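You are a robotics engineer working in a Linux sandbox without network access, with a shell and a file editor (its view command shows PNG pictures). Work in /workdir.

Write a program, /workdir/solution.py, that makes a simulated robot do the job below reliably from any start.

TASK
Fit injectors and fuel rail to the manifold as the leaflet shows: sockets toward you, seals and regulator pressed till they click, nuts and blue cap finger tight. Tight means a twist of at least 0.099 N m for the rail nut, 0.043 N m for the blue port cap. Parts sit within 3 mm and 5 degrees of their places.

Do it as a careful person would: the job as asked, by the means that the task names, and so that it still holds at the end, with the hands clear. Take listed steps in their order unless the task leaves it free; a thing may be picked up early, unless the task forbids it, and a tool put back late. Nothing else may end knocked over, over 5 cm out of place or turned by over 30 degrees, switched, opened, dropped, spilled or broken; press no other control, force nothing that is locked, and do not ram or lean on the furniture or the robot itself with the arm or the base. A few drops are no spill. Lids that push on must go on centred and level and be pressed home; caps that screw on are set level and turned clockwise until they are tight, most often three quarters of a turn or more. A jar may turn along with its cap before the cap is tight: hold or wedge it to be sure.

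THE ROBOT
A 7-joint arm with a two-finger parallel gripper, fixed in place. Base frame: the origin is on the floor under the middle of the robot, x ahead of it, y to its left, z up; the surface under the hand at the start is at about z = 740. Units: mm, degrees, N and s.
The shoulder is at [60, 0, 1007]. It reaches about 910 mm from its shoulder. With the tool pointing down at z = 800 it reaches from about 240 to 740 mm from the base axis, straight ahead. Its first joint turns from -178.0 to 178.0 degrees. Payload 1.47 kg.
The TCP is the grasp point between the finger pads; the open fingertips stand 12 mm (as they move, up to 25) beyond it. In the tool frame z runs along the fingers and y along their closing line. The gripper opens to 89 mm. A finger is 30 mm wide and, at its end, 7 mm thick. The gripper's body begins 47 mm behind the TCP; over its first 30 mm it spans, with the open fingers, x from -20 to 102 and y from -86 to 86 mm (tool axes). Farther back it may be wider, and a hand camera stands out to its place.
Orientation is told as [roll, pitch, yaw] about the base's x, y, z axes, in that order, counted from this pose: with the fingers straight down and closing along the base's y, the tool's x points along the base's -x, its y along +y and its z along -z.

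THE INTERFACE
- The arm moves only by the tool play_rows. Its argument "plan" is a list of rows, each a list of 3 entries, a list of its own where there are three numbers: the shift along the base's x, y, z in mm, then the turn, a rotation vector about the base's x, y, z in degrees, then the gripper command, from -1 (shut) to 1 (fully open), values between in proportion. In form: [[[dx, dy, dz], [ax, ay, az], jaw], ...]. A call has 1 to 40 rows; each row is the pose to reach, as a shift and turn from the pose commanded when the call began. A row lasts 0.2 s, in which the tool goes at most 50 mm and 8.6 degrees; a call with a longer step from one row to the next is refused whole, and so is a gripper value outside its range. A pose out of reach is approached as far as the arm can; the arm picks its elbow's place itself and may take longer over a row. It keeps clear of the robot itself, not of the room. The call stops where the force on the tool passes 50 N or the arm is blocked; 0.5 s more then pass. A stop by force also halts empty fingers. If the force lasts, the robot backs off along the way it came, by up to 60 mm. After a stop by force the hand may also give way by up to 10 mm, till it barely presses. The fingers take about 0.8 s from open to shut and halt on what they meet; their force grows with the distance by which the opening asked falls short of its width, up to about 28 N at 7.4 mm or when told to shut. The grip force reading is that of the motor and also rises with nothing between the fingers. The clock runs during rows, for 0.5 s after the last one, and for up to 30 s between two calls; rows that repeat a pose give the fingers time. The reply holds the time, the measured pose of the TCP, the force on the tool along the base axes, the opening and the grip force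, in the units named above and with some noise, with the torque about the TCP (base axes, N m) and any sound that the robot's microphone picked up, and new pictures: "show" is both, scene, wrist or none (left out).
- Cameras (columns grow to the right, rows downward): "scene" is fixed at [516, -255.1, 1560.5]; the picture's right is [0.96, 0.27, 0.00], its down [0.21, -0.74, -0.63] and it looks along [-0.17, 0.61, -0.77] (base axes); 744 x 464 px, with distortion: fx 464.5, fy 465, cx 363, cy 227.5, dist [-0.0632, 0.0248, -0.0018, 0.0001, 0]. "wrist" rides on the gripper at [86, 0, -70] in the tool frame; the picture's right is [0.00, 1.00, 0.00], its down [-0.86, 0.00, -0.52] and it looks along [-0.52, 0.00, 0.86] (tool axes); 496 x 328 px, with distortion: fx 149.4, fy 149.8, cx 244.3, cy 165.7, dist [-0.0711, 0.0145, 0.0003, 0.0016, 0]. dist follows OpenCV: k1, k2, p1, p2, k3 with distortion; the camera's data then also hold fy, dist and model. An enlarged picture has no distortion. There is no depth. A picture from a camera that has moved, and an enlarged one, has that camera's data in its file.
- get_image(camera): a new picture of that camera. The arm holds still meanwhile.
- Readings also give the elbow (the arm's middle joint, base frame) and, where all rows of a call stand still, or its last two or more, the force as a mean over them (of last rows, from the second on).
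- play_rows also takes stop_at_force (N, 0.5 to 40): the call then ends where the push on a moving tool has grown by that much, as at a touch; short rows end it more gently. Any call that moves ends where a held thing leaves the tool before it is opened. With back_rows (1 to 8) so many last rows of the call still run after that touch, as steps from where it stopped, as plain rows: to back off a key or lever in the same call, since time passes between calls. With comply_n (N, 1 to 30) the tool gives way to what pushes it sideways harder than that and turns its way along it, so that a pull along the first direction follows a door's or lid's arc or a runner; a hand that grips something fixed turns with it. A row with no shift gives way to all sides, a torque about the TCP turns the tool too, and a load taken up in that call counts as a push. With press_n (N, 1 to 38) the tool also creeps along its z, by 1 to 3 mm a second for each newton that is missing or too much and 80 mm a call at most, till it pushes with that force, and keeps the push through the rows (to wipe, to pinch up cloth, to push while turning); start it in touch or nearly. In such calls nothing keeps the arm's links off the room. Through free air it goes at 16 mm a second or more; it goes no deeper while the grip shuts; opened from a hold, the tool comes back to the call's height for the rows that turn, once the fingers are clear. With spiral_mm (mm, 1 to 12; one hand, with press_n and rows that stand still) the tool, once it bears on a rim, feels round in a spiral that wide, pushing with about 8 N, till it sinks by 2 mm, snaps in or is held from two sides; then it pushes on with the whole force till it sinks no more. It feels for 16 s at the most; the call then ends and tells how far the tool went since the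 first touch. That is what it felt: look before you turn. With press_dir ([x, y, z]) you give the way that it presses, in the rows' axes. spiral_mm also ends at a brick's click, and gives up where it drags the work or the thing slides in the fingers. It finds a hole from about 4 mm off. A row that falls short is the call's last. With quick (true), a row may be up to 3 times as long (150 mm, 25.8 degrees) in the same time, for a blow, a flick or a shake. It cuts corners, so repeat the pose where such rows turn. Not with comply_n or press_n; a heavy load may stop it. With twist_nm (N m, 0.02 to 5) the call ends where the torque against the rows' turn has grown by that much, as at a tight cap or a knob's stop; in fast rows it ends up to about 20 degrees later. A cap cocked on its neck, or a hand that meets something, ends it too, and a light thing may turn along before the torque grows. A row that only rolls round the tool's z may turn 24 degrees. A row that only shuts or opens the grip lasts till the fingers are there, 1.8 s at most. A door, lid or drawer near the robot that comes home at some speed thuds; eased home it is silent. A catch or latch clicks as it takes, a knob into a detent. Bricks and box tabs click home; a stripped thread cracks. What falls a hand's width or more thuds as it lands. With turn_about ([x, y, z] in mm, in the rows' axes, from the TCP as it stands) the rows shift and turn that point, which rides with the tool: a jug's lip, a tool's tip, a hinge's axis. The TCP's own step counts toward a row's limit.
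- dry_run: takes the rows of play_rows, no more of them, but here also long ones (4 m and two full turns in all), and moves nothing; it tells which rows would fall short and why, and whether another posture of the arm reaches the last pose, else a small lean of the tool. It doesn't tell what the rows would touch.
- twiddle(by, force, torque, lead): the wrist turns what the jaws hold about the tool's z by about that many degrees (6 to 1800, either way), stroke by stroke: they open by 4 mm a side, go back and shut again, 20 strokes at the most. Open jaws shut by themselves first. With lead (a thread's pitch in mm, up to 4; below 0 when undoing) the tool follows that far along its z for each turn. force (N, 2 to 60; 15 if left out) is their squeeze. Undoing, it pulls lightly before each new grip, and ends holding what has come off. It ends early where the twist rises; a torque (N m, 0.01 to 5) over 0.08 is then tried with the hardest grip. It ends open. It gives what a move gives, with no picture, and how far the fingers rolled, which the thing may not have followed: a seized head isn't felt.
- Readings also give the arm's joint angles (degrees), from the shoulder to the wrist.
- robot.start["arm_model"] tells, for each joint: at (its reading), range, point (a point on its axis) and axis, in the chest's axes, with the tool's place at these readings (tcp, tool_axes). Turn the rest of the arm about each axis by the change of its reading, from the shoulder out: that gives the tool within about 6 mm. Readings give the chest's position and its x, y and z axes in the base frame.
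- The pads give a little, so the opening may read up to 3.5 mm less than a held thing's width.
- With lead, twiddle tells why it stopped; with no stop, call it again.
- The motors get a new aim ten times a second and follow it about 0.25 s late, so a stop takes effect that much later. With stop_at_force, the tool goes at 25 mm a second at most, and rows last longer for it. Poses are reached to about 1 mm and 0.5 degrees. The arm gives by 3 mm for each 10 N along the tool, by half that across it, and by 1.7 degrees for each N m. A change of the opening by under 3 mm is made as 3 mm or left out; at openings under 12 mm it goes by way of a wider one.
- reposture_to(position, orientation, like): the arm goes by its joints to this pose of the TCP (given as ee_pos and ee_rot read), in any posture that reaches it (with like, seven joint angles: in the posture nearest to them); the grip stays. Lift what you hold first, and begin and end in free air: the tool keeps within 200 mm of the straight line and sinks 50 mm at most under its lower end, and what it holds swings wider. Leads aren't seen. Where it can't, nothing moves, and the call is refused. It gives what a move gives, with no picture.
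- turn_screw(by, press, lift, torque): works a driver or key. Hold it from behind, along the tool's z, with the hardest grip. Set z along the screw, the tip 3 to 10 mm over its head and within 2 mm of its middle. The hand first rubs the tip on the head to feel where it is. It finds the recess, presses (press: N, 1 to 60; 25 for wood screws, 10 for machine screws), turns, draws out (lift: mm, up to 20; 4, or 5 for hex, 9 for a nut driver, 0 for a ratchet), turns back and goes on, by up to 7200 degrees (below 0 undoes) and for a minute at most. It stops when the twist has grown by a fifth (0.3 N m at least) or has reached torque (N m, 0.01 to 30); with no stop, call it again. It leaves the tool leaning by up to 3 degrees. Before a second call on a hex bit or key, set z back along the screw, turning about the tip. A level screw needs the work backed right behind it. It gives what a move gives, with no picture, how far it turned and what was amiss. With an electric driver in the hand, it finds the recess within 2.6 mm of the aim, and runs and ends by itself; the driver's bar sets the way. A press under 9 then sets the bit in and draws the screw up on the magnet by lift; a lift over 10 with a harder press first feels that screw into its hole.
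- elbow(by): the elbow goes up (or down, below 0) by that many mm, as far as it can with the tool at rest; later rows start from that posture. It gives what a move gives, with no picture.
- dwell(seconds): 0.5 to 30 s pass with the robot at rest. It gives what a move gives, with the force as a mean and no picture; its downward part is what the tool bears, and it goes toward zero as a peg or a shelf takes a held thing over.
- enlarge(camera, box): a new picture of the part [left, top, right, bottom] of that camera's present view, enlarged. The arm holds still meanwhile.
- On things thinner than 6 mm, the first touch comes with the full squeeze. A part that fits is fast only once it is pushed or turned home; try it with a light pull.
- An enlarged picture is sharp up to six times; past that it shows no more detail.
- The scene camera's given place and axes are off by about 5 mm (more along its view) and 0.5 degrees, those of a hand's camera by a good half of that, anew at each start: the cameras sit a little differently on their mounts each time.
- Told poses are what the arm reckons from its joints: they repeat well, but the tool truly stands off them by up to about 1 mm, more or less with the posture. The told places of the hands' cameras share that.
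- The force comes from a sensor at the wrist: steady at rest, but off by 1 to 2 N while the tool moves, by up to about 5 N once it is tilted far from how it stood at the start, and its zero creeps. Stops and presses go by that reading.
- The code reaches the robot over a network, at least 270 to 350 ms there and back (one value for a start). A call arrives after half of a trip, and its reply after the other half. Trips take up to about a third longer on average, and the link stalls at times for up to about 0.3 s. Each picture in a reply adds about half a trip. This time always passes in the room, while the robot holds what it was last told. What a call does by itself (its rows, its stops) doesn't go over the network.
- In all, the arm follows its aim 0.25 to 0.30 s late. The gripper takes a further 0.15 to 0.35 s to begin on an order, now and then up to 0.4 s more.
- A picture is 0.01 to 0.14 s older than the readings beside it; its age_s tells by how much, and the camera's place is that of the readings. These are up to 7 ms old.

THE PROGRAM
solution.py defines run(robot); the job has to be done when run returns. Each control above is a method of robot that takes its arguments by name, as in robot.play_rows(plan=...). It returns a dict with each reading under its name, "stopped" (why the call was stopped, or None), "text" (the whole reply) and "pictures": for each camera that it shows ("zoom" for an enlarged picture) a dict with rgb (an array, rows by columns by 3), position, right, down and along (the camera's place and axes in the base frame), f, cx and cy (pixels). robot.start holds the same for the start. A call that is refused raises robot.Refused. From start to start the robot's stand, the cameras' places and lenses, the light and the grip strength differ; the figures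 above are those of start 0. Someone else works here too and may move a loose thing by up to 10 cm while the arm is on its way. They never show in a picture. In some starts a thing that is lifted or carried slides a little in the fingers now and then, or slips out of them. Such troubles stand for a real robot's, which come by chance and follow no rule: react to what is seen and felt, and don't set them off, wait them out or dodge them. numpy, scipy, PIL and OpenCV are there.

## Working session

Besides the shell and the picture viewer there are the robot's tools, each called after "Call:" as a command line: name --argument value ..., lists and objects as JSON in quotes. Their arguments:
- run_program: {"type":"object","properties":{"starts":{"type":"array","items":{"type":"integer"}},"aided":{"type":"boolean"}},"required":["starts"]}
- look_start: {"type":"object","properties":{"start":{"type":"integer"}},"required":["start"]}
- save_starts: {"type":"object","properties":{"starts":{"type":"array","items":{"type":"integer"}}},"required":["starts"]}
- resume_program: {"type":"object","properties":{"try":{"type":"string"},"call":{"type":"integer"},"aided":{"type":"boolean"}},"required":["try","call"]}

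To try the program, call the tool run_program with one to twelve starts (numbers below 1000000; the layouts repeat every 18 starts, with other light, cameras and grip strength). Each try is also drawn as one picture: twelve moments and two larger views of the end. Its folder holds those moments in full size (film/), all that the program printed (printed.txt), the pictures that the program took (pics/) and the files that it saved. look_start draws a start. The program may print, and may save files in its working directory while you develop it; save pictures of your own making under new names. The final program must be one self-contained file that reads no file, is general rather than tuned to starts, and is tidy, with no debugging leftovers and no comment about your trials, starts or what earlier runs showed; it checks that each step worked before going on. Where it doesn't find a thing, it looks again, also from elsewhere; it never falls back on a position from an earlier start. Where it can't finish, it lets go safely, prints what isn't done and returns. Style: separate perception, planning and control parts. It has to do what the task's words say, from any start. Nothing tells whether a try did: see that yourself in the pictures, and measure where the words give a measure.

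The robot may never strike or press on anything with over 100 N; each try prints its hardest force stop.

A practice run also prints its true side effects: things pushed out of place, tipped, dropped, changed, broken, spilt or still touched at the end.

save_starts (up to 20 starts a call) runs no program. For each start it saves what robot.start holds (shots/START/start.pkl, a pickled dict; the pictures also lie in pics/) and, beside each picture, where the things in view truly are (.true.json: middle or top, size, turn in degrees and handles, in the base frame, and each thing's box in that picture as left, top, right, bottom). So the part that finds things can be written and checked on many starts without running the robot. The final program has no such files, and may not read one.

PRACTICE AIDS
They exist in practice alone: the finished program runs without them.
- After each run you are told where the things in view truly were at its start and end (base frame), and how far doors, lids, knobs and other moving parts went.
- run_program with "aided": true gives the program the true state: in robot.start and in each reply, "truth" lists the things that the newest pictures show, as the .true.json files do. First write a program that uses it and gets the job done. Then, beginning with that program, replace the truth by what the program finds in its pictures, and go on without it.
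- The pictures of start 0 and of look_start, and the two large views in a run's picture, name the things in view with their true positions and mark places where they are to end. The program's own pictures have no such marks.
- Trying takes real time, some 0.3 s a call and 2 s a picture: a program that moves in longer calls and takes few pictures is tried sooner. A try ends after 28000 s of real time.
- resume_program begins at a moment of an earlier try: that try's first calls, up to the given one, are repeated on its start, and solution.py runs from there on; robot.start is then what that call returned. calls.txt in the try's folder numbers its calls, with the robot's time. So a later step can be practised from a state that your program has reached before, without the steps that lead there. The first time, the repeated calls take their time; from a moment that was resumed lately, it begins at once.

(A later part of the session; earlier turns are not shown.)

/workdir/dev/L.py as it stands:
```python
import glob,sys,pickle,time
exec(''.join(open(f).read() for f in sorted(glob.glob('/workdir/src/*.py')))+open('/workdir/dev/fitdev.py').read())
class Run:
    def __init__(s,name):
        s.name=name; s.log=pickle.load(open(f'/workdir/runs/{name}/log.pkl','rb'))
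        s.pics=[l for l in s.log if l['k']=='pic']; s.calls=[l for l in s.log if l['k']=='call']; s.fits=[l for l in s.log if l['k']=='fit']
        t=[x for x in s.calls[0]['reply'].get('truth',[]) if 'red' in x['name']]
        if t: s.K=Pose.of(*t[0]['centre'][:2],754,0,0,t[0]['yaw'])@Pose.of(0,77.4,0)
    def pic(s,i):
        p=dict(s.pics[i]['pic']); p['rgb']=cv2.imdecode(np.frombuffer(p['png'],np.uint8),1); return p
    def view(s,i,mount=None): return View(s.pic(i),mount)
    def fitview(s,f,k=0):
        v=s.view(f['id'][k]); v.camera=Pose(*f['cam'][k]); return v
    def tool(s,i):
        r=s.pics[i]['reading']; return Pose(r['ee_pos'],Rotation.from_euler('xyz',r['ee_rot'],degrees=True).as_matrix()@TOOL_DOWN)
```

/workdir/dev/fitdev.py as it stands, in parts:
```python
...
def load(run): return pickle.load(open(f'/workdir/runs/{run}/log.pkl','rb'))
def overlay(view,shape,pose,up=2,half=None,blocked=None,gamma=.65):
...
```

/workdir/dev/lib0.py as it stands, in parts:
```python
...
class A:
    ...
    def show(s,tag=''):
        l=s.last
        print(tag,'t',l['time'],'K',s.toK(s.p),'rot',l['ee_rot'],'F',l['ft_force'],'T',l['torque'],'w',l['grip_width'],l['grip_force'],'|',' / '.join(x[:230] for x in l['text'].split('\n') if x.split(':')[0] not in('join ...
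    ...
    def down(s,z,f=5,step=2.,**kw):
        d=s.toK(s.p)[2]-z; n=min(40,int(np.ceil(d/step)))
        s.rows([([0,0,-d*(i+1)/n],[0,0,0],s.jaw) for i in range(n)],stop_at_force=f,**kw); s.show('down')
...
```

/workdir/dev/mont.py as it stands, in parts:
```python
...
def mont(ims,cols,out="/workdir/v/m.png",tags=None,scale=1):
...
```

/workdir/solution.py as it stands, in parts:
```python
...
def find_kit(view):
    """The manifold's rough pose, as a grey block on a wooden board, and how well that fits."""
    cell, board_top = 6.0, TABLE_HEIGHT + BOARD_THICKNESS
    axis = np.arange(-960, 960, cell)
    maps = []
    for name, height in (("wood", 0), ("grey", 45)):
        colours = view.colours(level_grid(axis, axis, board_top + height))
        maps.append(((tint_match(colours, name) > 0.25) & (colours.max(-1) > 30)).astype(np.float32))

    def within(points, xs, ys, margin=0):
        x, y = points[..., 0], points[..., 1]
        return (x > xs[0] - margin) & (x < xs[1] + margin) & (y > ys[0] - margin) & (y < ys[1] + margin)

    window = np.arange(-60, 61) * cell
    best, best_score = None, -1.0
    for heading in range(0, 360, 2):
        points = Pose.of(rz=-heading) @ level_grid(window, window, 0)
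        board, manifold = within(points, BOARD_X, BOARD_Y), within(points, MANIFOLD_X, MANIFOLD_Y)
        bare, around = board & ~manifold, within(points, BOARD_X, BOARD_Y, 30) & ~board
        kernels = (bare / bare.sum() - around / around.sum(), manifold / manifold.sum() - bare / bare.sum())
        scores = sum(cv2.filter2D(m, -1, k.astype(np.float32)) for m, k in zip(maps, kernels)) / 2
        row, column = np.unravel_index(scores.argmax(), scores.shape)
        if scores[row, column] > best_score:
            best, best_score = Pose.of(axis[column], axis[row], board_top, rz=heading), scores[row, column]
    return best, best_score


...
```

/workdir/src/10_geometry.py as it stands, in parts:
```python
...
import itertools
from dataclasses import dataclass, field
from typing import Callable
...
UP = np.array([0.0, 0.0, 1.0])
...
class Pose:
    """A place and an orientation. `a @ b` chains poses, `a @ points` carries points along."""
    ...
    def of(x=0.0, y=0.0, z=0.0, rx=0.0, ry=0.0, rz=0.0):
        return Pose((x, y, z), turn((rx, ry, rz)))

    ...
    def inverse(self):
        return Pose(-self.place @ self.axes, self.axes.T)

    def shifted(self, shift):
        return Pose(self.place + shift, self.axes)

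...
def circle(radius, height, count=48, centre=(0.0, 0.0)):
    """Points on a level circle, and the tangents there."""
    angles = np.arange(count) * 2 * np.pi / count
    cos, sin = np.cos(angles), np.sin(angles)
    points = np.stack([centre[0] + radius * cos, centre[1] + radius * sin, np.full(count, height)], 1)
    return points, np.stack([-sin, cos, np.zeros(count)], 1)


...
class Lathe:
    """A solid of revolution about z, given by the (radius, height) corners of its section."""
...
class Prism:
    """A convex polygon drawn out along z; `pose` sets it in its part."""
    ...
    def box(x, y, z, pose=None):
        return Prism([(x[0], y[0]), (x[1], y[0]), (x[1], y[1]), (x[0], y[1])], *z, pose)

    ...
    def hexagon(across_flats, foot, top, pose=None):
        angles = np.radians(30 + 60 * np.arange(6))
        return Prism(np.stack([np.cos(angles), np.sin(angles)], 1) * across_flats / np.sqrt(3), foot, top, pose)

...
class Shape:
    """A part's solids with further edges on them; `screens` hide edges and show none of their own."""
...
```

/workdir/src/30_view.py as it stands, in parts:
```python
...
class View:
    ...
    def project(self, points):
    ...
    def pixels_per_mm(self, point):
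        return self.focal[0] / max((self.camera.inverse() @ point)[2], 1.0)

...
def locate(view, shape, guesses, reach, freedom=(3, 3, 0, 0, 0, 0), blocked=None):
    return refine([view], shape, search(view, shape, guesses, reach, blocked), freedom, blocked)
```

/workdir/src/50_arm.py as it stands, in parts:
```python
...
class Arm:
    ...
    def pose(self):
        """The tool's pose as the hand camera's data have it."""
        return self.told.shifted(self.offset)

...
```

View /workdir/v/m.png

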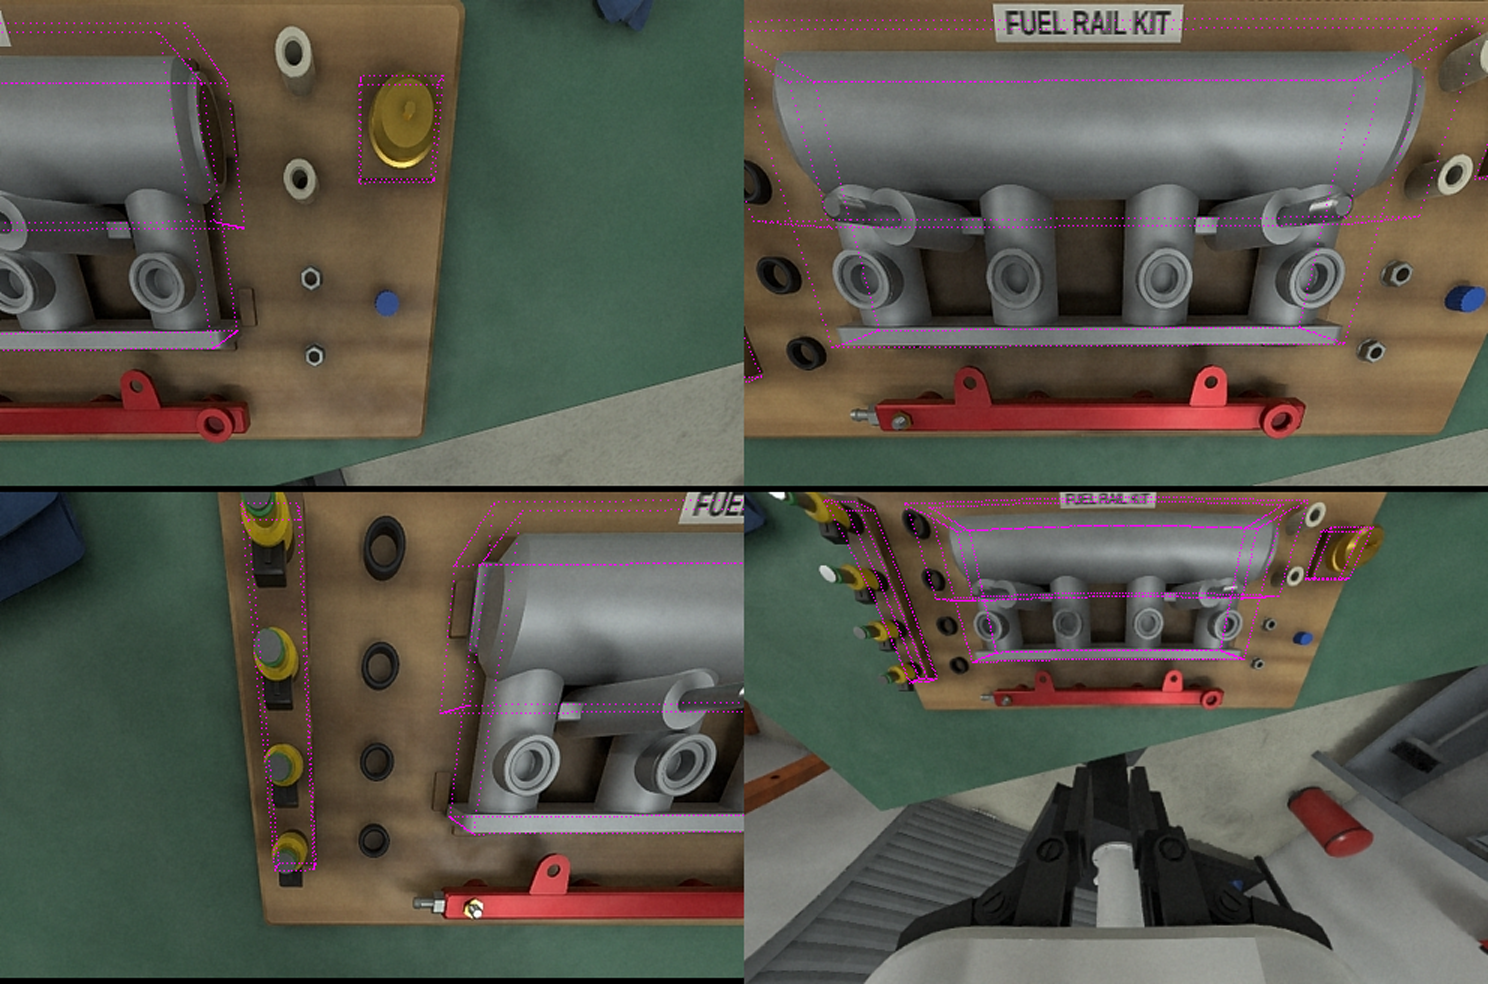

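```bash
cd /workdir; cat >> src/10_geometry.py <<'E'


@dataclass
class Block:
    """A box that something takes up. With a radius it is grown sideways, so that a point becomes a post."""
    x: tuple
    y: tuple
    z: tuple
    radius: float = 0.0
    pose: Pose = field(default_factory=Pose)

    @staticmethod
    def post(radius, foot, top, x=0.0, y=0.0):
        return Block((x, x), (y, y), (foot, top), radius)

    def carried(self, pose):
        return replace(self, pose=pose @ self.pose)

    def distance(self, points):
        """How far the points are outside the block; below zero for those inside."""
        def combined(a, b):
            return np.hypot(np.maximum(a, 0), np.maximum(b, 0)) + np.minimum(np.maximum(a, b), 0)

        spans = np.array([self.x, self.y, self.z], float)
        beyond = np.abs(self.pose.inverse() @ points - spans.mean(1)) - np.ptp(spans, axis=1) / 2
        return combined(combined(beyond[..., 0], beyond[..., 1]) - self.radius, beyond[..., 2])

    def skin(self, spacing=6.0):
        """Points all over the block's surface."""
        spans = np.array([self.x, self.y, self.z], float) + np.outer([1, 1, 0], [-self.radius, self.radius])
        steps = [np.linspace(low, high, int(np.ceil((high - low) / spacing)) + 1) for low, high in spans]
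        points = np.stack(np.meshgrid(*steps), -1).reshape(-1, 3)
        return self.pose @ points[(points[..., None] == spans).any((1, 2))]


def screen_of(blocks, margin=0.0):
    """A function that tells which points lie deeper than the margin in one of the blocks."""
    def blocked(points):
        middle = points.reshape(-1, 3).mean(0)
        reach = np.linalg.norm(points - middle, axis=-1).max()
        inside = np.zeros(points.shape[:-1], bool)
        for block in blocks:
            if block.distance(middle) < reach:
                inside |= block.distance(points) < -margin
        return inside
    return blocked
E
sed -i 's/from dataclasses import dataclass, field/from dataclasses import dataclass, field, replace/; /^from typing import Callable/d' src/10_geometry.py
cat > src/20_kit.py <<'E'


# ======================================================================================
# Drawings of the kit and the hand
#
# The manifold's frame has its origin on the board, under the middle of the row of seats,
# with x along that row and y away from the robot. A part's origin is the middle of its foot.
# ======================================================================================

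TABLE_HEIGHT = 740.0
BOARD_THICKNESS = 14.0
SEAT_XS, SEAT_TOP = (-126, -42, 42, 126), 61.6
STUD_XS, STUD_Y, STUD_TOP = (-84, 84), 26.0, 153.0
PORT_X, SOCKET_X, RAIL_HOME = -136.0, 136.0, 109.0

BOARD = Block((-290, 290), (-118, 127), (-BOARD_THICKNESS, 0))
MANIFOLD = Block((-150, 150), (-32, 98), (0, SEAT_TOP))
PLENUM = Block((-164, 162), (30, 98), (0, 70))
TABLE = Block((-900, 900), (-900, 900), (-200, -BOARD_THICKNESS))
LEAFLET = Block((-120, 430), (0, 200), (0, 330), pose=Pose.of(-260, 170, -14, rz=15.7) @ Pose.of(rx=-25))
HOLDERS = [Block((-278, -250), (-64, 116), (0, 18)), Block((240, 284), (53, 97), (0, 13))]
STUD_POSTS = [Block.post(radius, 0, top, x, STUD_Y) for x in STUD_XS for radius, top in ((11, 106), (4, STUD_TOP))]
FIXTURES = [TABLE, BOARD, MANIFOLD, PLENUM, LEAFLET, *HOLDERS, *STUD_POSTS]


def threaded_pin(length, top=0.0, centre=(0.0, 0.0)):
    section = (0, -length), (4, -length), (4, -2.6), (2.6, 0), (0, 0)
    return Lathe(*np.add(section, (0, top)), centre=centre, plain=(top - length,))


def port_solids(top=0.0, x=0.0):
    return [threaded_pin(10, top, (x, 0)), Prism.hexagon(12.3, top - 14, top - 10, Pose((x, 0, 0)))]


def socket_solid(top=0.0, x=0.0):
    section = (0, -10), (12.75, -10), (12.75, -0.5), (12.3, 0), (7.5, 0), (6.1, -1.3), (6.1, -8), (0, -8)
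    return Lathe(*np.add(section, (0, top)), centre=(x, 0), plain=(top - 8,))


def rail_shape():
    lengthwise = Pose(axes=[[0, 0, 1], [1, 0, 0], [0, 1, 0]])
    section = [(-10, 14), (10, 14), (10, 29.7), (8.2, 31.5), (-8.2, 31.5), (-10, 29.7)]
    arc = circle(11, 0, 10, (0, STUD_Y))[0][:6, :2]
    ears = [Prism(np.array([(-13.2, 9), (13.2, 9), *arc]) + (x, 0), 27, 32) for x in STUD_XS]
    return Shape(Prism(section, -154, 154, lengthwise), *ears, *port_solids(46, PORT_X), socket_solid(41.3, SOCKET_X),
                 edges=[circle(4.5, 32, 32, (x, STUD_Y)) for x in STUD_XS])


# Landmarks that show where parts go; the origin of each is the middle of its top.
SEAT = Shape(edges=[circle(radius, 0, 64) for radius in (14.65, 12.15)])
STUD = Shape(threaded_pin(11))
PORT = Shape(*port_solids())
SOCKET = Shape(socket_solid())
SEAT_ROW = Shape(edges=[circle(radius, SEAT_TOP, 32, (x, 0)) for x in SEAT_XS for radius in (14.65, 12.15)])


@dataclass(eq=False)
class Part:
    name: str
    shape: Shape
    bulk: list                  # blocks that it takes up
    tint: str                   # the colour of its face
    face: Block                 # what it shows from above, at the block's top
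    width: float                # between the fingers
    grip_height: float          # of the fingertips above its foot
    hole: float = 0.0           # the radius of the hole in its face
    stand: float = 0.0          # of its foot above the board, as it is laid out
    grip_turns: tuple = ()      # the tool's headings against its own at which it can be gripped; any, if none
    keyed: bool = False         # whether it has to face one way in its place
    soft: bool = False

    @property
    def top(self):
        return max(block.z[1] for block in self.bulk)

    @property
    def middle(self):
        return self.face.z[1] * UP


SEAL = Part(
    "seal", Shape(Lathe((7.1, 0), (10, 0), (11, 1), (11, 11), (10.1, 12), (8.6, 12), (7.1, 10.5), plain=(0,))),
    [Block.post(11, 0, 12)], "black", Block.post(11, 0, 12), width=22, grip_height=5.3, hole=7, soft=True)
INJECTOR = Part(
    "injector",
    Shape(Lathe((0, 16), (10, 16), (10, 29.5), (10.5, 29.501), (10.5, 46.8), (8, 50), (6, 50.001), (6, 60.5),
                (7.2, 61.5), (7.2, 63), (6, 64), (6, 68), (0, 68)),
          Prism.box((-7.5, 7.5), (0, 22), (-4.1, 4.1), Pose.of(0, -21.2, 45.4, rx=-28))),
    [Block.post(6.5, 0, 68), Block.post(10.5, 16, 50), Block((-7.5, 7.5), (-23.5, 0), (35, 50))],
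    "yellow", Block.post(10.5, 0, 45), width=21, grip_height=35.5, stand=2, grip_turns=(90, -90), keyed=True)
SPACER = Part(
    "spacer", Shape(Lathe((4.4, 0), (9, 0), (9, 29.4), (8.5, 30), (5.6, 30), (4.4, 28.7))),
    [Block.post(9, 0, 30)], "cream", Block.post(9, 0, 30), width=18, grip_height=14, hole=5)
RAIL = Part(
    "rail", rail_shape(),
    [Block((-154, 154), (-10, 10), (14, 32)), Block((-180, -154), (-6, 6), (17, 29)),
     Block.post(4, 32, 46, PORT_X), Block.post(13, 32, 41, SOCKET_X),
     *[Block.post(10, 0, 14, x) for x in SEAT_XS], *[Block((x - 12, x + 12), (10, 37), (27, 32)) for x in STUD_XS]],
    "red", Block((-154, 154), (-10, 10), (0, 31.5)), width=20, grip_height=11.3, grip_turns=(0, 180), keyed=True)
NUT = Part(
    "nut", Shape(Prism.hexagon(13, 2, 10.3), Prism.hexagon(11.8, 10.2, 11), Lathe((0, 0), (7.7, 0), (7.7, 1), (0, 1)),
                 edges=[circle(4.1, 11, 32)]),
    [Block.post(7.7, 0, 11)], "steel", Block.post(6.8, 0, 11), width=13, grip_height=3.5, hole=4,
    grip_turns=(30, 90, 150, -30, -90, -150))
REGULATOR = Part(
    "regulator", Shape(Lathe((0, 10), (17, 10), (17, 19.5), (18.9, 20), (18.9, 22.1), (17, 22.7), (17, 34), (13, 38),
                             (2.5, 38.001), (2.5, 48), (0, 48))),
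    [Block.post(6, 0, 10), Block.post(18, 10, 38), Block.post(2.5, 38, 48)],
    "gold", Block.post(18, 0, 32), width=35, grip_height=22, stand=2)
CAP = Part(
    "blue cap", Shape(Lathe((0, 0), (7.8, 0), (7.8, 15), (0, 15))),
    [Block.post(8, 0, 15)], "blue", Block.post(8, 0, 13), width=16, grip_height=5.2)
PARTS = [SEAL, INJECTOR, SPACER, RAIL, NUT, REGULATOR, CAP]


@dataclass
class Snap:
    """A push fit: the fingertips, this far open, press on the part at this height above its foot."""
    opening: float
    height: float


@dataclass
class Thread:
    pitch: float
    torque: float


@dataclass(eq=False)
class Slot:
    name: str
    part: Part
    home: tuple                 # where the part's foot ends, in the manifold's frame
    landmark: Shape
    marks: list                 # where the landmarks are, in the manifold's frame
    entry: float                # how far above home the foot is when the part starts to go on
    rest: float = 0.0           # how far above home it comes to rest before it is pressed or screwed
    fastening: Snap | Thread | None = None


# The leaflet's steps, in its order.
SLOTS = [
    *[Slot(f"seal {n}", SEAL, (x, 0, 58), SEAT, [(x, 0, SEAT_TOP)], 4, 1, Snap(0, 12))
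      for n, x in enumerate(SEAT_XS, 1)],
    *[Slot(f"injector {n}", INJECTOR, (x, 0, 54), SEAL.shape, [(x, 0, 58)], 16) for n, x in enumerate(SEAT_XS, 1)],
    *[Slot(f"spacer {n}", SPACER, (x, STUD_Y, 106), STUD, [(x, STUD_Y, STUD_TOP)], 47)
      for n, x in enumerate(STUD_XS, 1)],
    Slot("rail", RAIL, (0, 0, RAIL_HOME), STUD, [(x, STUD_Y, STUD_TOP) for x in STUD_XS], 17),
    *[Slot(f"nut {n}", NUT, (x, STUD_Y, 141), STUD, [(x, STUD_Y, STUD_TOP)], 12, 7.5, Thread(1.25, 0.15))
      for n, x in enumerate(STUD_XS, 1)],
    Slot("regulator", REGULATOR, (SOCKET_X, 0, 142), SOCKET, [(SOCKET_X, 0, RAIL_HOME + 41.3)], 9, 1, Snap(11, 38)),
    Slot("blue cap", CAP, (PORT_X, 0, 145.5), PORT, [(PORT_X, 0, RAIL_HOME + 46)], 10, 3, Thread(1.0, 0.065)),
]

# Where the hand camera is told to sit in the tool's frame, and the tool's axes when it points down.
CAMERA_PLACE = np.array([86.0, 0.0, -70.0])
TOOL_DOWN = np.diag([-1.0, 1.0, -1.0])
SHOULDER = np.array([60.0, 0.0, 1007.0])
FULL_OPENING = 89.0


def fingertip_reach(opening):
    """How far the fingertips stand beyond the TCP."""
    return float(np.interp(opening, [0, 13, 22, 35, 45, 60, 89], [24, 24.8, 25.2, 24.3, 23.2, 20.9, 11.7]))


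def hand_blocks(opening):
    """What the hand takes up, in the tool's frame."""
    tip, half = fingertip_reach(opening), opening / 2
    finger = [((-11, 11), 8, (tip - 14, tip)), ((-13, 13), 14, (tip - 40, tip - 14)), ((-14, 14), 41, (-47, tip - 40))]
    return [Block((-22, 22), (-58, 58), (-110, -47)), Block((22, 70), (-15, 15), (-100, -65)),
            Block((70, 102), (-15, 15), (-87, -53)),
            *[Block(x, y, z) for x, thickness, z in finger for y in ((half, half + thickness), (-half - thickness, -half))]]
E
cat > src/35_find.py <<'E'


# Colours as (log red/green, log green/blue), how far each of the two may stray,
# and the least and most brightness against the picture's median.
TINTS = {
    "wood": ((0.24, 0.36), (0.10, 0.13), (0.3, 9)),
    "grey": ((0.0, 0.03), (0.09, 0.12), (0.3, 9)),
    "steel": ((0.0, 0.04), (0.09, 0.11), (0.7, 9)),
    "cream": ((0.04, 0.12), (0.09, 0.10), (1.15, 9)),
    "black": ((0.06, 0.07), (0.14, 0.16), (0.05, 0.65)),
    "yellow": ((0.17, 1.30), (0.13, 0.35), (0.5, 9)),
    "gold": ((0.21, 0.88), (0.12, 0.22), (0.5, 9)),
    "red": ((1.05, -0.02), (0.35, 0.2), (0.3, 9)),
    "blue": ((-0.31, -0.52), (0.16, 0.18), (0.6, 9)),
}


def tint_match(view, points, name):
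    """From 0 to 1: how well the picture's colours at the points match the tint, whatever the light."""
    middle, spread, (darkest, brightest) = TINTS[name]
    colours = view.colours(points).astype(np.float32)
    logs = np.log(colours + 8)
    stray = (logs[..., :2] - logs[..., 1:] - np.float32(middle)) / np.float32(spread)
    brightness = colours.max(-1) / np.median(view.rgb.max(-1))
    return np.exp(-0.5 * (stray ** 2).sum(-1)) * ((brightness > darkest) & (brightness < brightest))


def level_grid(xs, ys, height):
    return np.stack(np.meshgrid(xs, ys, [height]), -1)[:, :, 0]


def covers(block, points, margin=0.0):
    """Which of the points lie straight over or under a level block."""
    tall = replace(block, z=(-1e4, 1e4))
    return tall.distance(points) < margin


def contrast_kernel(inside, outside):
    return (inside / inside.sum() - outside / outside.sum()).astype(np.float32)


def find_kit(view):
    """The manifold's rough pose, as a grey block on a wooden board, and how well that fits."""
    cell, board_top = 6.0, TABLE_HEIGHT + BOARD_THICKNESS
    axis, window = np.arange(-960, 960, cell), np.arange(-60, 61) * cell
    maps = [(tint_match(view, level_grid(axis, axis, board_top + height), name) > 0.25).astype(np.float32)
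            for name, height in (("wood", 0), ("grey", 45))]
    best, best_score = None, -1.0
    for heading in range(0, 360, 2):
        points = Pose.of(rz=-heading) @ level_grid(window, window, 0)
        board, manifold = covers(BOARD, points), covers(MANIFOLD, points)
        bare, around = board & ~manifold, covers(BOARD, points, 30) & ~board
        kernels = contrast_kernel(bare, around), contrast_kernel(manifold, bare)
        scores = sum(cv2.filter2D(m, -1, k) for m, k in zip(maps, kernels)) / 2
        row, column = np.unravel_index(scores.argmax(), scores.shape)
        if scores[row, column] > best_score:
            best, best_score = Pose.of(axis[column], axis[row], board_top, rz=heading), scores[row, column]
    return best, best_score


def find_seat_row(view, rough):
    guesses = [rough @ Pose.of(z=z, rz=rz) for z in (0, -8, 8) for rz in np.arange(-4, 4.1, 1.0)]
    return locate(view, SEAT_ROW, guesses, (35, 35, 0), (3, 3, 5, 0, 0, 2))


def calibrate_mount(sightings):
    """From sightings of one landmark in several tool poses: the camera's true mount, the landmark's place,
    and the misfit that is left."""
    first = sightings[0].pose.place
    pixels = [sighting.view.project(sighting.pose.place) for sighting in sightings]

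    def gaps(values):
        place = first + values[6:]
        for sighting, pixel in zip(sightings, pixels):
            view = sighting.view
            view.camera = view.told @ Pose.of(*values[:6])
            yield (view.project(place) - pixel) / view.pixels_per_mm(place)

    def misfit(values):
        return np.concatenate([gap / 0.15 for gap in gaps(values)] + [values[:6] / [2, 2, 2, 0.3, 0.3, 0.3]])

    values = least_squares(misfit, np.zeros(9), loss="soft_l1", f_scale=2).x
    return Pose.of(*values[:6]), first + values[6:], float(np.median(np.linalg.norm(list(gaps(values)), axis=1)))


def tinted_spots(view, part, manifold, reach):
    """Poses on the board's level, round the point under the camera, where the part's face seems to show."""
    cell = 3.0 if part is RAIL else 1.0
    below = manifold.inverse() @ view.camera.place
    xs, ys = (middle + np.arange(-reach, reach, cell) for middle in below[:2])
    match = tint_match(view, manifold @ level_grid(xs, ys, part.stand + part.face.z[1]), part.tint)
    size = int((part.face.x[1] + part.face.radius + 10) / cell)
    window = level_grid(*[np.arange(-size, size + 1) * cell] * 2, 0)
    headings, scores = range(0, 180, 2) if part is RAIL else [0], []
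    for heading in headings:
        points = Pose.of(rz=-heading) @ window
        face = covers(part.face, points) & (np.linalg.norm(points, axis=-1) >= part.hole)
        around = covers(part.face, points, 9) & ~covers(part.face, points, 3)
        scores.append(cv2.filter2D(match, -1, contrast_kernel(face, around), borderType=cv2.BORDER_CONSTANT))
    best = np.max(scores, 0)
    peaks = (best > 0.14) & (best == cv2.dilate(best, np.ones((2 * size + 1,) * 2, np.uint8)))
    return [manifold @ Pose.of(xs[column], ys[row], part.stand, rz=headings[np.argmax(scores, 0)[row, column]])
            for row, column in np.argwhere(peaks)]


def locate_part(view, part, guess, reach, blocked=None, any_heading=False):
    """Fits a standing part to the view, near the guess."""
    if part is RAIL:
        turns = [half + step for half in ((0, 180) if any_heading else (0,)) for step in (-1.5, 0, 1.5)]
    elif part.grip_turns and any_heading:
        turns = range(0, 360 if part.keyed else 60, 12)
    else:
        turns = [0]
    guesses = [guess @ Pose.of(rz=angle) for angle in turns]
    return locate(view, part.shape, guesses, (reach, reach, 0), (3, 3, 0, 0, 0, 10 * bool(part.grip_turns)), blocked)


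def find_standing(view, part, manifold, blocked, reach=200):
    """Sightings of the parts of this kind that stand on the board or on the table beside it."""
    sightings = []
    for spot in tinted_spots(view, part, manifold, reach):
        local = manifold.inverse() @ spot.place
        if covers(MANIFOLD, local):
            continue
        if not covers(BOARD, local):
            sight = spot @ part.middle - view.camera.place
            spot = spot.shifted(sight * (BOARD_THICKNESS + part.stand) / -sight[2])
        sightings.append(locate_part(view, part, spot, 8 if part is RAIL else 4, blocked, any_heading=True))
    return sightings
E
python - <<'E'
s=open('/workdir/src/30_view.py').read()
print(s[-300:])
E
cat > /tmp/a.py <<'E'
exec(open('/workdir/dev/L.py').read())
for s in (2,5,7,10):
    R=Run(f'013_start{s}'); M=Pose.of(*np.load(f'/workdir/dev/m_{s}.npy')[:6])
    blocked=screen_of([b.carried(R.K) for b in FIXTURES],1.5)
    for i in (16,19,22):
        v=R.view(i,M); t=time.time(); out=[]
        for p in PARTS:
            for S in find_standing(v,p,R.K,blocked):
                l=R.K.inverse()@S.pose; out.append(f"{p.name[:4]}({l.place[0]:.0f},{l.place[1]:.0f},h{l.heading:.0f}){S.support:.2f}")
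        print(s,i,f'{time.time()-t:.1f}s',' '.join(out))
E
python /tmp/a.py
```

```text
(misfit, values[free], loss="cauchy", f_scale=0.5, max_nfev=12).x)
    return Sighting(pose, close / shown, views[0])


def locate(view, shape, guesses, reach, freedom=(3, 3, 0, 0, 0, 0), blocked=None):
    return refine([view], shape, search(view, shape, guesses, reach, blocked), freedom, blocked)

2 16 3.5s seal(216,-155,h0)0.29 inje(262,64,h-104)0.26 spac(433,-139,h0)0.11 spac(352,-144,h0)0.06 spac(397,-144,h0)0.09 spac(244,-139,h0)0.16 spac(324,-117,h0)0.09 spac(357,-107,h0)0.14 spac(429,-83,h0)0.11 spac(143,-33,h0)0.23 spac(68,-30,h0)0.65 spac(206,52,h0)0.77 spac(206,101,h0)0.75 spac(63,106,h0)0.00 rail(145,-91,h179)0.30 nut(427,-159,h39)0.23 nut(334,-160,h30)0.31 nut(356,-158,h46)0.06 nut(384,-157,h71)0.14 nut(303,-160,h3)0.07 nut(233,-156,h2)0.40 nut(277,-142,h28)0.25 nut(312,-127,h44)0.11 nut(346,-124,h36)0.22 nut(430,-120,h-4)0.15 nut(387,-106,h44)0.10 nut(430,-93,h45)0.13 nut(208,-48,h-15)0.37 nut(37,-35,h28)0.63 nut(83,-36,h28)0.63 nut(136,-36,h30)0.45 nut(208,1,h-68)0.42 nut(206,55,h40)0.40 nut(89,95,h0)0.00 nut(206,109,h11)0.41 regu(263,76,h0)0.84 blue(259,-14,h0)0.86 blue(385,123,h0)0.28
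2 19 4.1s seal(-43,-76,h0)0.18 seal(75,-52,h0)0.26 seal(-81,-48,h0)0.25 seal(-196,-44,h0)0.30 seal(156,-4,h0)0.00 seal(-158,-3,h0)0.00 seal(-195,4,h0)0.29 seal(-193,49,h0)0.00 spac(200,-146,h0)0.11 spac(193,-43,h0)0.28 spac(-89,-29,h0)0.71 spac(156,-33,h0)0.28 spac(85,-33,h0)0.08 spac(-155,-28,h0)0.92 spac(189,51,h0)0.45 spac(153,79,h0)0.00 spac(19,108,h0)0.21 spac(42,108,h0)0.29 spac(-35,109,h0)0.49 rail(0,-88,h-0)0.65 nut(194,-158,h47)0.14 nut(-150,-98,h0)0.32 nut(-170,-93,h8)0.15 nut(207,-48,h74)0.47 nut(73,-38,h-1)0.07 nut(106,-35,h-30)0.53 nut(-98,-35,h27)0.58 nut(-21,-35,h31)0.54 nut(9,-35,h29)0.55 nut(169,-36,h30)0.56 nut(-166,-34,h30)0.85 nut(159,-7,h0)0.00 nut(-166,-2,h0)0.00 nut(208,2,h50)0.41 nut(169,53,h0)0.00 nut(-165,58,h0)0.00 nut(174,87,h0)0.00 nut(125,95,h0)0.00 nut(-161,96,h0)0.00 nut(-113,96,h0)0.00 nut(-95,96,h0)0.00 nut(60,96,h0)0.00 nut(7,117,h34)0.45 nut(47,117,h71)0.26 nut(-35,116,h-13)0.55
2 22 4.4s seal(-270,-68,h0)0.33 seal(-206,-47,h0)0.61 seal(-149,-13,h0)0.24 seal(-266,-15,h0)0.00 seal(-206,3,h0)0.59 seal(-266,41,h0)0.00 seal(-206,53,h0)0.54 seal(-265,95,h0)0.00 seal(-206,103,h0)0.64 inje(-263,-46,h1)0.66 inje(-263,3,h1)0.64 inje(-263,53,h1)0.67 inje(-263,103,h1)0.69 spac(-133,-88,h0)0.33 spac(-161,-88,h0)0.28 spac(-152,-55,h0)0.25 spac(-121,-46,h0)0.16 spac(-84,-44,h0)0.15 spac(-56,107,h0)0.34 rail(-92,-88,h179)0.33 nut(-126,-98,h46)0.29 nut(-154,-93,h19)0.33 nut(-152,-56,h23)0.30 nut(-273,-62,h17)0.46 nut(-135,-35,h29)0.50 nut(-63,-35,h31)0.65 nut(-36,-35,h31)0.65 nut(-273,4,h13)0.66 nut(-274,59,h31)0.71 nut(-136,96,h0)0.00 nut(-100,96,h0)0.00 nut(-42,113,h-3)0.31 nut(-269,117,h40)0.48 regu(-271,-48,h0)0.30 blue(-400,123,h0)0.19
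5 16 4.1s seal(253,-145,h0)0.33 inje(262,66,h-135)0.24 spac(278,-130,h0)0.26 spac(427,-124,h0)0.15 spac(376,-102,h0)0.12 spac(421,-89,h0)0.08 spac(208,-48,h0)0.37 spac(75,-34,h0)0.16 spac(137,-33,h0)0.28 spac(206,-3,h0)0.37 spac(204,51,h0)0.75 spac(162,81,h0)0.25 spac(204,101,h0)0.66 spac(59,108,h0)0.24 rail(130,-91,h179)0.31 nut(314,-136,h26)0.07 nut(354,-139,h11)0.06 nut(376,-138,h26)0.04 nut(424,-142,h83)0.25 nut(272,-145,h21)0.26 nut(335,-121,h48)0.06 nut(394,-104,h45)0.13 nut(426,-94,h46)0.09 nut(205,-49,h-64)0.40 nut(35,-36,h28)0.44 nut(78,-37,h28)0.46 nut(135,-37,h-19)0.44 nut(205,1,h-12)0.48 nut(202,51,h37)0.32 nut(68,94,h0)0.00 nut(105,94,h0)0.00 nut(201,106,h30)0.30 nut(43,115,h21)0.35 regu(261,76,h0)0.81 blue(257,-14,h0)0.85 blue(377,131,h0)0.53
5 19 4.3s seal(-83,-52,h0)0.21 seal(74,-53,h0)0.23 seal(-208,-47,h0)0.62 seal(153,-7,h0)0.00 seal(-161,-6,h0)0.00 seal(-208,2,h0)0.64 seal(-208,52,h0)0.65 seal(-197,98,h0)0.32 spac(196,-132,h0)0.08 spac(192,-42,h0)0.26 spac(-76,-31,h0)0.42 spac(61,-31,h0)0.40 spac(156,-31,h0)0.52 spac(-158,-31,h0)0.41 spac(97,-31,h0)0.35 spac(-156,75,h0)0.00 spac(149,83,h0)0.00 spac(-38,108,h0)0.43 spac(-3,108,h0)0.36 spac(37,108,h0)0.37 rail(-2,-90,h-0)0.67 nut(205,-145,h24)0.00 nut(-152,-100,h25)0.32 nut(-180,-99,h9)0.28 nut(-25,-37,h31)0.06 nut(7,-38,h60)0.13 nut(70,-37,h-31)0.31 nut(168,-37,h31)0.51 nut(-162,-36,h-33)0.51 nut(-89,-37,h30)0.31 nut(-75,-38,h-5)0.12 nut(156,-11,h0)0.00 nut(-167,-6,h0)0.00 nut(-155,36,h0)0.00 nut(-166,56,h0)0.00 nut(172,60,h0)0.00 nut(-163,94,h0)0.00 nut(158,94,h0)0.00 nut(-14,112,h24)0.38 nut(15,117,h30)0.40 nut(42,116,h68)0.32 nut(-37,117,h20)0.54
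5 22 4.4s seal(-272,-70,h0)0.28 seal(-208,-48,h0)0.59 seal(-151,-13,h0)0.25 seal(-267,-19,h0)1.00 seal(-208,2,h0)0.63 seal(-267,38,h0)0.00 seal(-208,51,h0)0.59 seal(-271,79,h0)0.42 seal(-208,102,h0)0.62 inje(-265,-48,h1)0.60 inje(-265,2,h1)0.68 inje(-265,52,h1)0.67 inje(-265,102,h0)0.69 spac(-137,-93,h0)0.26 spac(-166,-90,h0)0.18 spac(-93,-34,h0)0.16 spac(-145,-31,h0)0.28 spac(-46,-31,h0)0.43 spac(-59,108,h0)0.20 rail(-140,-91,h-179)0.28 nut(-127,-101,h-7)0.42 nut(-156,-96,h21)0.24 nut(-273,-65,h11)0.33 nut(-68,-37,h33)0.41 nut(-43,-37,h32)0.41 nut(-139,-37,h72)0.36 nut(-275,2,h23)0.54 nut(-275,55,h34)0.70 nut(-154,62,h-0)0.00 nut(-44,115,h52)0.52 nut(-268,114,h14)0.30 regu(-275,-50,h0)0.23 regu(-275,2,h0)0.20 blue(-423,113,h0)0.14 blue(-383,129,h0)0.26
7 16 4.3s seal(238,-149,h0)0.34 inje(259,67,h146)0.30 spac(268,-130,h0)0.17 spac(438,-127,h0)0.08 spac(360,-105,h0)0.08 spac(430,-81,h0)0.07 spac(205,-42,h0)0.33 spac(72,-30,h0)0.53 spac(98,-30,h0)0.53 spac(205,4,h0)0.32 spac(205,52,h0)0.75 spac(205,101,h0)0.60 spac(60,108,h0)0.31 rail(141,-91,h179)0.29 nut(253,-144,h4)0.25 nut(302,-135,h27)0.14 nut(358,-143,h48)0.01 nut(393,-142,h47)0.03 nut(426,-140,h18)0.19 nut(326,-122,h43)0.09 nut(364,-111,h45)0.08 nut(406,-99,h43)0.08 nut(434,-91,h43)0.09 nut(206,-50,h37)0.33 nut(39,-36,h30)0.52 nut(57,-36,h28)0.53 nut(83,-36,h28)0.54 nut(135,-36,h44)0.44 nut(206,2,h-15)0.44 nut(203,51,h49)0.28 nut(73,94,h0)0.00 nut(97,94,h0)0.00 nut(201,106,h-8)0.23 nut(53,117,h41)0.30 regu(261,76,h0)0.79 blue(257,-13,h0)0.87 blue(378,131,h0)0.41
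7 19 4.3s seal(-80,-51,h0)0.23 seal(74,-52,h0)0.27 seal(-192,-50,h0)0.18 seal(154,-9,h0)0.00 seal(-160,-6,h0)0.00 seal(-197,3,h0)0.29 seal(-195,50,h0)0.41 seal(-193,90,h0)0.00 spac(202,-131,h0)0.06 spac(192,-42,h0)0.33 spac(156,-30,h0)0.68 spac(189,53,h0)0.39 spac(-155,72,h0)0.00 spac(150,81,h0)0.00 spac(-2,108,h0)0.39 spac(41,108,h0)0.45 spac(-36,108,h0)0.38 rail(-1,-89,h-0)0.63 nut(218,-139,h19)0.05 nut(-151,-100,h34)0.31 nut(-179,-98,h3)0.28 nut(200,-46,h48)0.28 nut(-86,-36,h28)0.39 nut(-17,-36,h-28)0.46 nut(14,-36,h32)0.43 nut(72,-39,h-8)0.08 nut(168,-37,h32)0.56 nut(-168,-36,h27)0.53 nut(107,-37,h30)0.38 nut(156,-11,h0)0.00 nut(-167,-7,h0)0.00 nut(204,-0,h10)0.25 nut(-164,53,h0)0.00 nut(170,56,h0)0.00 nut(172,85,h0)0.00 nut(-162,93,h0)0.00 nut(-122,94,h0)0.00 nut(-101,94,h0)0.00 nut(-75,94,h0)0.00 nut(70,94,h0)0.00 nut(126,94,h0)0.00 nut(-36,117,h18)0.49 nut(9,117,h45)0.52 nut(42,118,h60)0.41
7 22 5.5s seal(-271,-70,h0)0.32 seal(-208,-47,h0)0.58 seal(-150,-12,h0)0.24 seal(-267,-18,h0)0.00 seal(-208,3,h0)0.65 seal(-267,39,h0)0.00 seal(-208,52,h0)0.63 seal(-267,93,h0)0.00 seal(-208,102,h0)0.59 inje(-265,-47,h1)0.61 inje(-265,3,h1)0.59 inje(-264,52,h1)0.66 inje(-264,102,h1)0.65 spac(-134,-89,h0)0.29 spac(-161,-93,h0)0.18 spac(-142,-30,h0)0.45 spac(-91,-33,h0)0.21 spac(-59,109,h0)0.25 rail(-168,-91,h1)0.28 nut(-127,-101,h14)0.34 nut(-156,-95,h-13)0.30 nut(-275,-65,h42)0.40 nut(-136,-36,h30)0.62 nut(-68,-36,h33)0.63 nut(-43,-36,h31)0.59 nut(-276,1,h30)0.57 nut(-275,55,h37)0.65 nut(-155,62,h0)0.00 nut(-137,95,h0)0.00 nut(-76,95,h0)0.00 nut(-44,116,h54)0.49 nut(-271,118,h12)0.00 regu(-272,-50,h0)0.28 regu(-271,9,h0)0.20 regu(-272,52,h0)0.26 blue(-428,111,h0)0.12 blue(-383,128,h0)0.16
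10 16 4.3s seal(96,-76,h0)0.26 seal(202,-46,h0)0.23 seal(206,-6,h0)0.25 inje(261,65,h-85)0.28 spac(435,-134,h0)0.20 spac(260,-132,h0)0.10 spac(332,-115,h0)0.11 spac(279,-95,h0)0.15 spac(426,-89,h0)0.13 spac(137,-33,h0)0.22 spac(204,51,h0)0.78 spac(205,100,h0)0.73 spac(62,106,h0)0.00 rail(130,-92,h179)0.32 nut(304,-151,h-32)0.14 nut(330,-147,h55)0.21 nut(370,-148,h36)0.08 nut(425,-146,h26)0.19 nut(240,-148,h26)0.28 nut(326,-124,h45)0.10 nut(359,-114,h35)0.15 nut(384,-108,h44)0.13 nut(432,-92,h12)0.15 nut(206,-49,h-11)0.42 nut(44,-36,h28)0.42 nut(68,-36,h27)0.41 nut(134,-36,h27)0.39 nut(206,1,h66)0.38 nut(205,55,h36)0.39 nut(91,94,h0)0.00 nut(110,94,h0)0.00 nut(203,107,h52)0.19 nut(46,104,h0)0.00 regu(262,75,h0)0.82 blue(257,-15,h0)0.87
10 19 4.6s seal(-38,-79,h0)0.12 seal(-82,-52,h0)0.19 seal(74,-54,h0)0.27 seal(-198,-46,h0)0.29 seal(156,-7,h0)0.00 seal(-159,-6,h0)0.00 seal(-207,2,h0)0.64 seal(-205,51,h0)0.42 spac(196,-133,h0)0.11 spac(189,-47,h0)0.21 spac(-157,-34,h0)0.26 spac(156,-32,h0)0.47 spac(-156,72,h0)0.00 spac(151,81,h0)0.00 spac(-35,103,h0)0.32 spac(-4,104,h0)0.13 spac(37,104,h0)0.12 rail(-1,-90,h-0)0.64 nut(206,-146,h23)0.01 nut(-152,-101,h10)0.31 nut(-181,-99,h-0)0.34 nut(200,-48,h-11)0.34 nut(106,-37,h32)0.31 nut(-104,-36,h27)0.35 nut(-77,-39,h46)0.06 nut(-21,-37,h28)0.32 nut(11,-37,h30)0.32 nut(77,-39,h-2)0.00 nut(169,-37,h33)0.48 nut(-171,-36,h24)0.45 nut(158,-11,h0)0.00 nut(-167,-8,h0)0.00 nut(206,-0,h58)0.38 nut(-154,18,h0)0.00 nut(168,51,h0)0.00 nut(-165,54,h0)0.00 nut(174,85,h0)0.00 nut(-163,94,h0)0.00 nut(-79,94,h0)0.00 nut(73,94,h0)0.00 nut(92,94,h0)0.00 nut(120,94,h0)0.00 nut(-119,95,h0)0.00 nut(43,112,h11)0.38 nut(-38,114,h36)0.46 nut(-13,112,h25)0.42 nut(5,110,h-9)0.45
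10 22 5.1s seal(-271,-71,h0)0.32 seal(-208,-49,h0)0.57 seal(-149,-15,h0)0.26 seal(-267,-19,h0)0.00 seal(-208,1,h0)0.56 seal(-267,38,h0)0.00 seal(-207,51,h0)0.54 seal(-266,90,h0)0.00 seal(-207,101,h0)0.63 inje(-265,-48,h1)0.68 inje(-265,1,h1)0.64 inje(-264,51,h1)0.68 inje(-264,101,h0)0.69 spac(-134,-91,h0)0.33 spac(-165,-87,h0)0.31 spac(-191,-66,h0)0.23 spac(-152,-57,h0)0.24 spac(-123,-50,h0)0.13 spac(-52,-48,h0)0.08 spac(-85,-46,h0)0.14 spac(-59,109,h0)0.00 rail(-138,-94,h180)0.25 nut(-127,-102,h-33)0.30 nut(-155,-96,h23)0.32 nut(-273,-65,h7)0.57 nut(-154,-57,h30)0.35 nut(-121,-62,h-10)0.17 nut(-41,-37,h31)0.36 nut(-134,-37,h33)0.48 nut(-69,-37,h32)0.38 nut(-275,1,h7)0.58 nut(-273,60,h21)0.85 nut(-154,61,h0)0.00 nut(-50,116,h58)0.13 nut(-268,115,h10)0.39 regu(-273,-52,h0)0.24 blue(-435,88,h0)0.27 blue(-411,117,h0)0.09
```

```bash
cd /workdir; cat > /tmp/a.py <<'E'
exec(open('/workdir/dev/L.py').read())
ims=[];ims2=[]
for s in (2,5,7,10):
    R=Run(f'013_start{s}'); M=Pose.of(*np.load(f'/workdir/dev/m_{s}.npy')[:6])
    for i in (17,49,53):
        v=R.view(i,M)
        S=locate_part(v,NUT,R.K@Pose.of(206.8,1,0),4,None,True); l=R.K.inverse()@S.pose
        print(s,i,l.place,round(l.heading),round(S.support,2),end=' | ')
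        ims.append(overlay(v,NUT.shape,S.pose,up=4 if i>20 else 8,half=125))
mont(ims,6)
E
python /tmp/a.py
```

```text
2 17 [207.95   1.4    0.  ] -3 0.47 | 2 49 [207.98   1.37   0.  ] 0 0.61 | 2 53 [208.02   1.61   0.  ] -1 0.61 | 5 17 [205.89   0.95   0.  ] -2 0.5 | 5 49 [205.74   0.44   0.  ] 0 0.61 | 5 53 [205.8    0.66   0.  ] 0 0.61 | 7 17 [206.68   1.61   0.  ] 1 0.52 | 7 49 [207.43   1.31   0.  ] -1 0.6 | 7 53 [206.64   1.73   0.  ] 0 0.63 | 10 17 [206.44   0.49   0.  ] 4 0.45 | 10 49 [206.62   0.29   0.  ] 1 0.62 | 10 53 [206.7    0.49   0.  ] -1 0.61 | 
```

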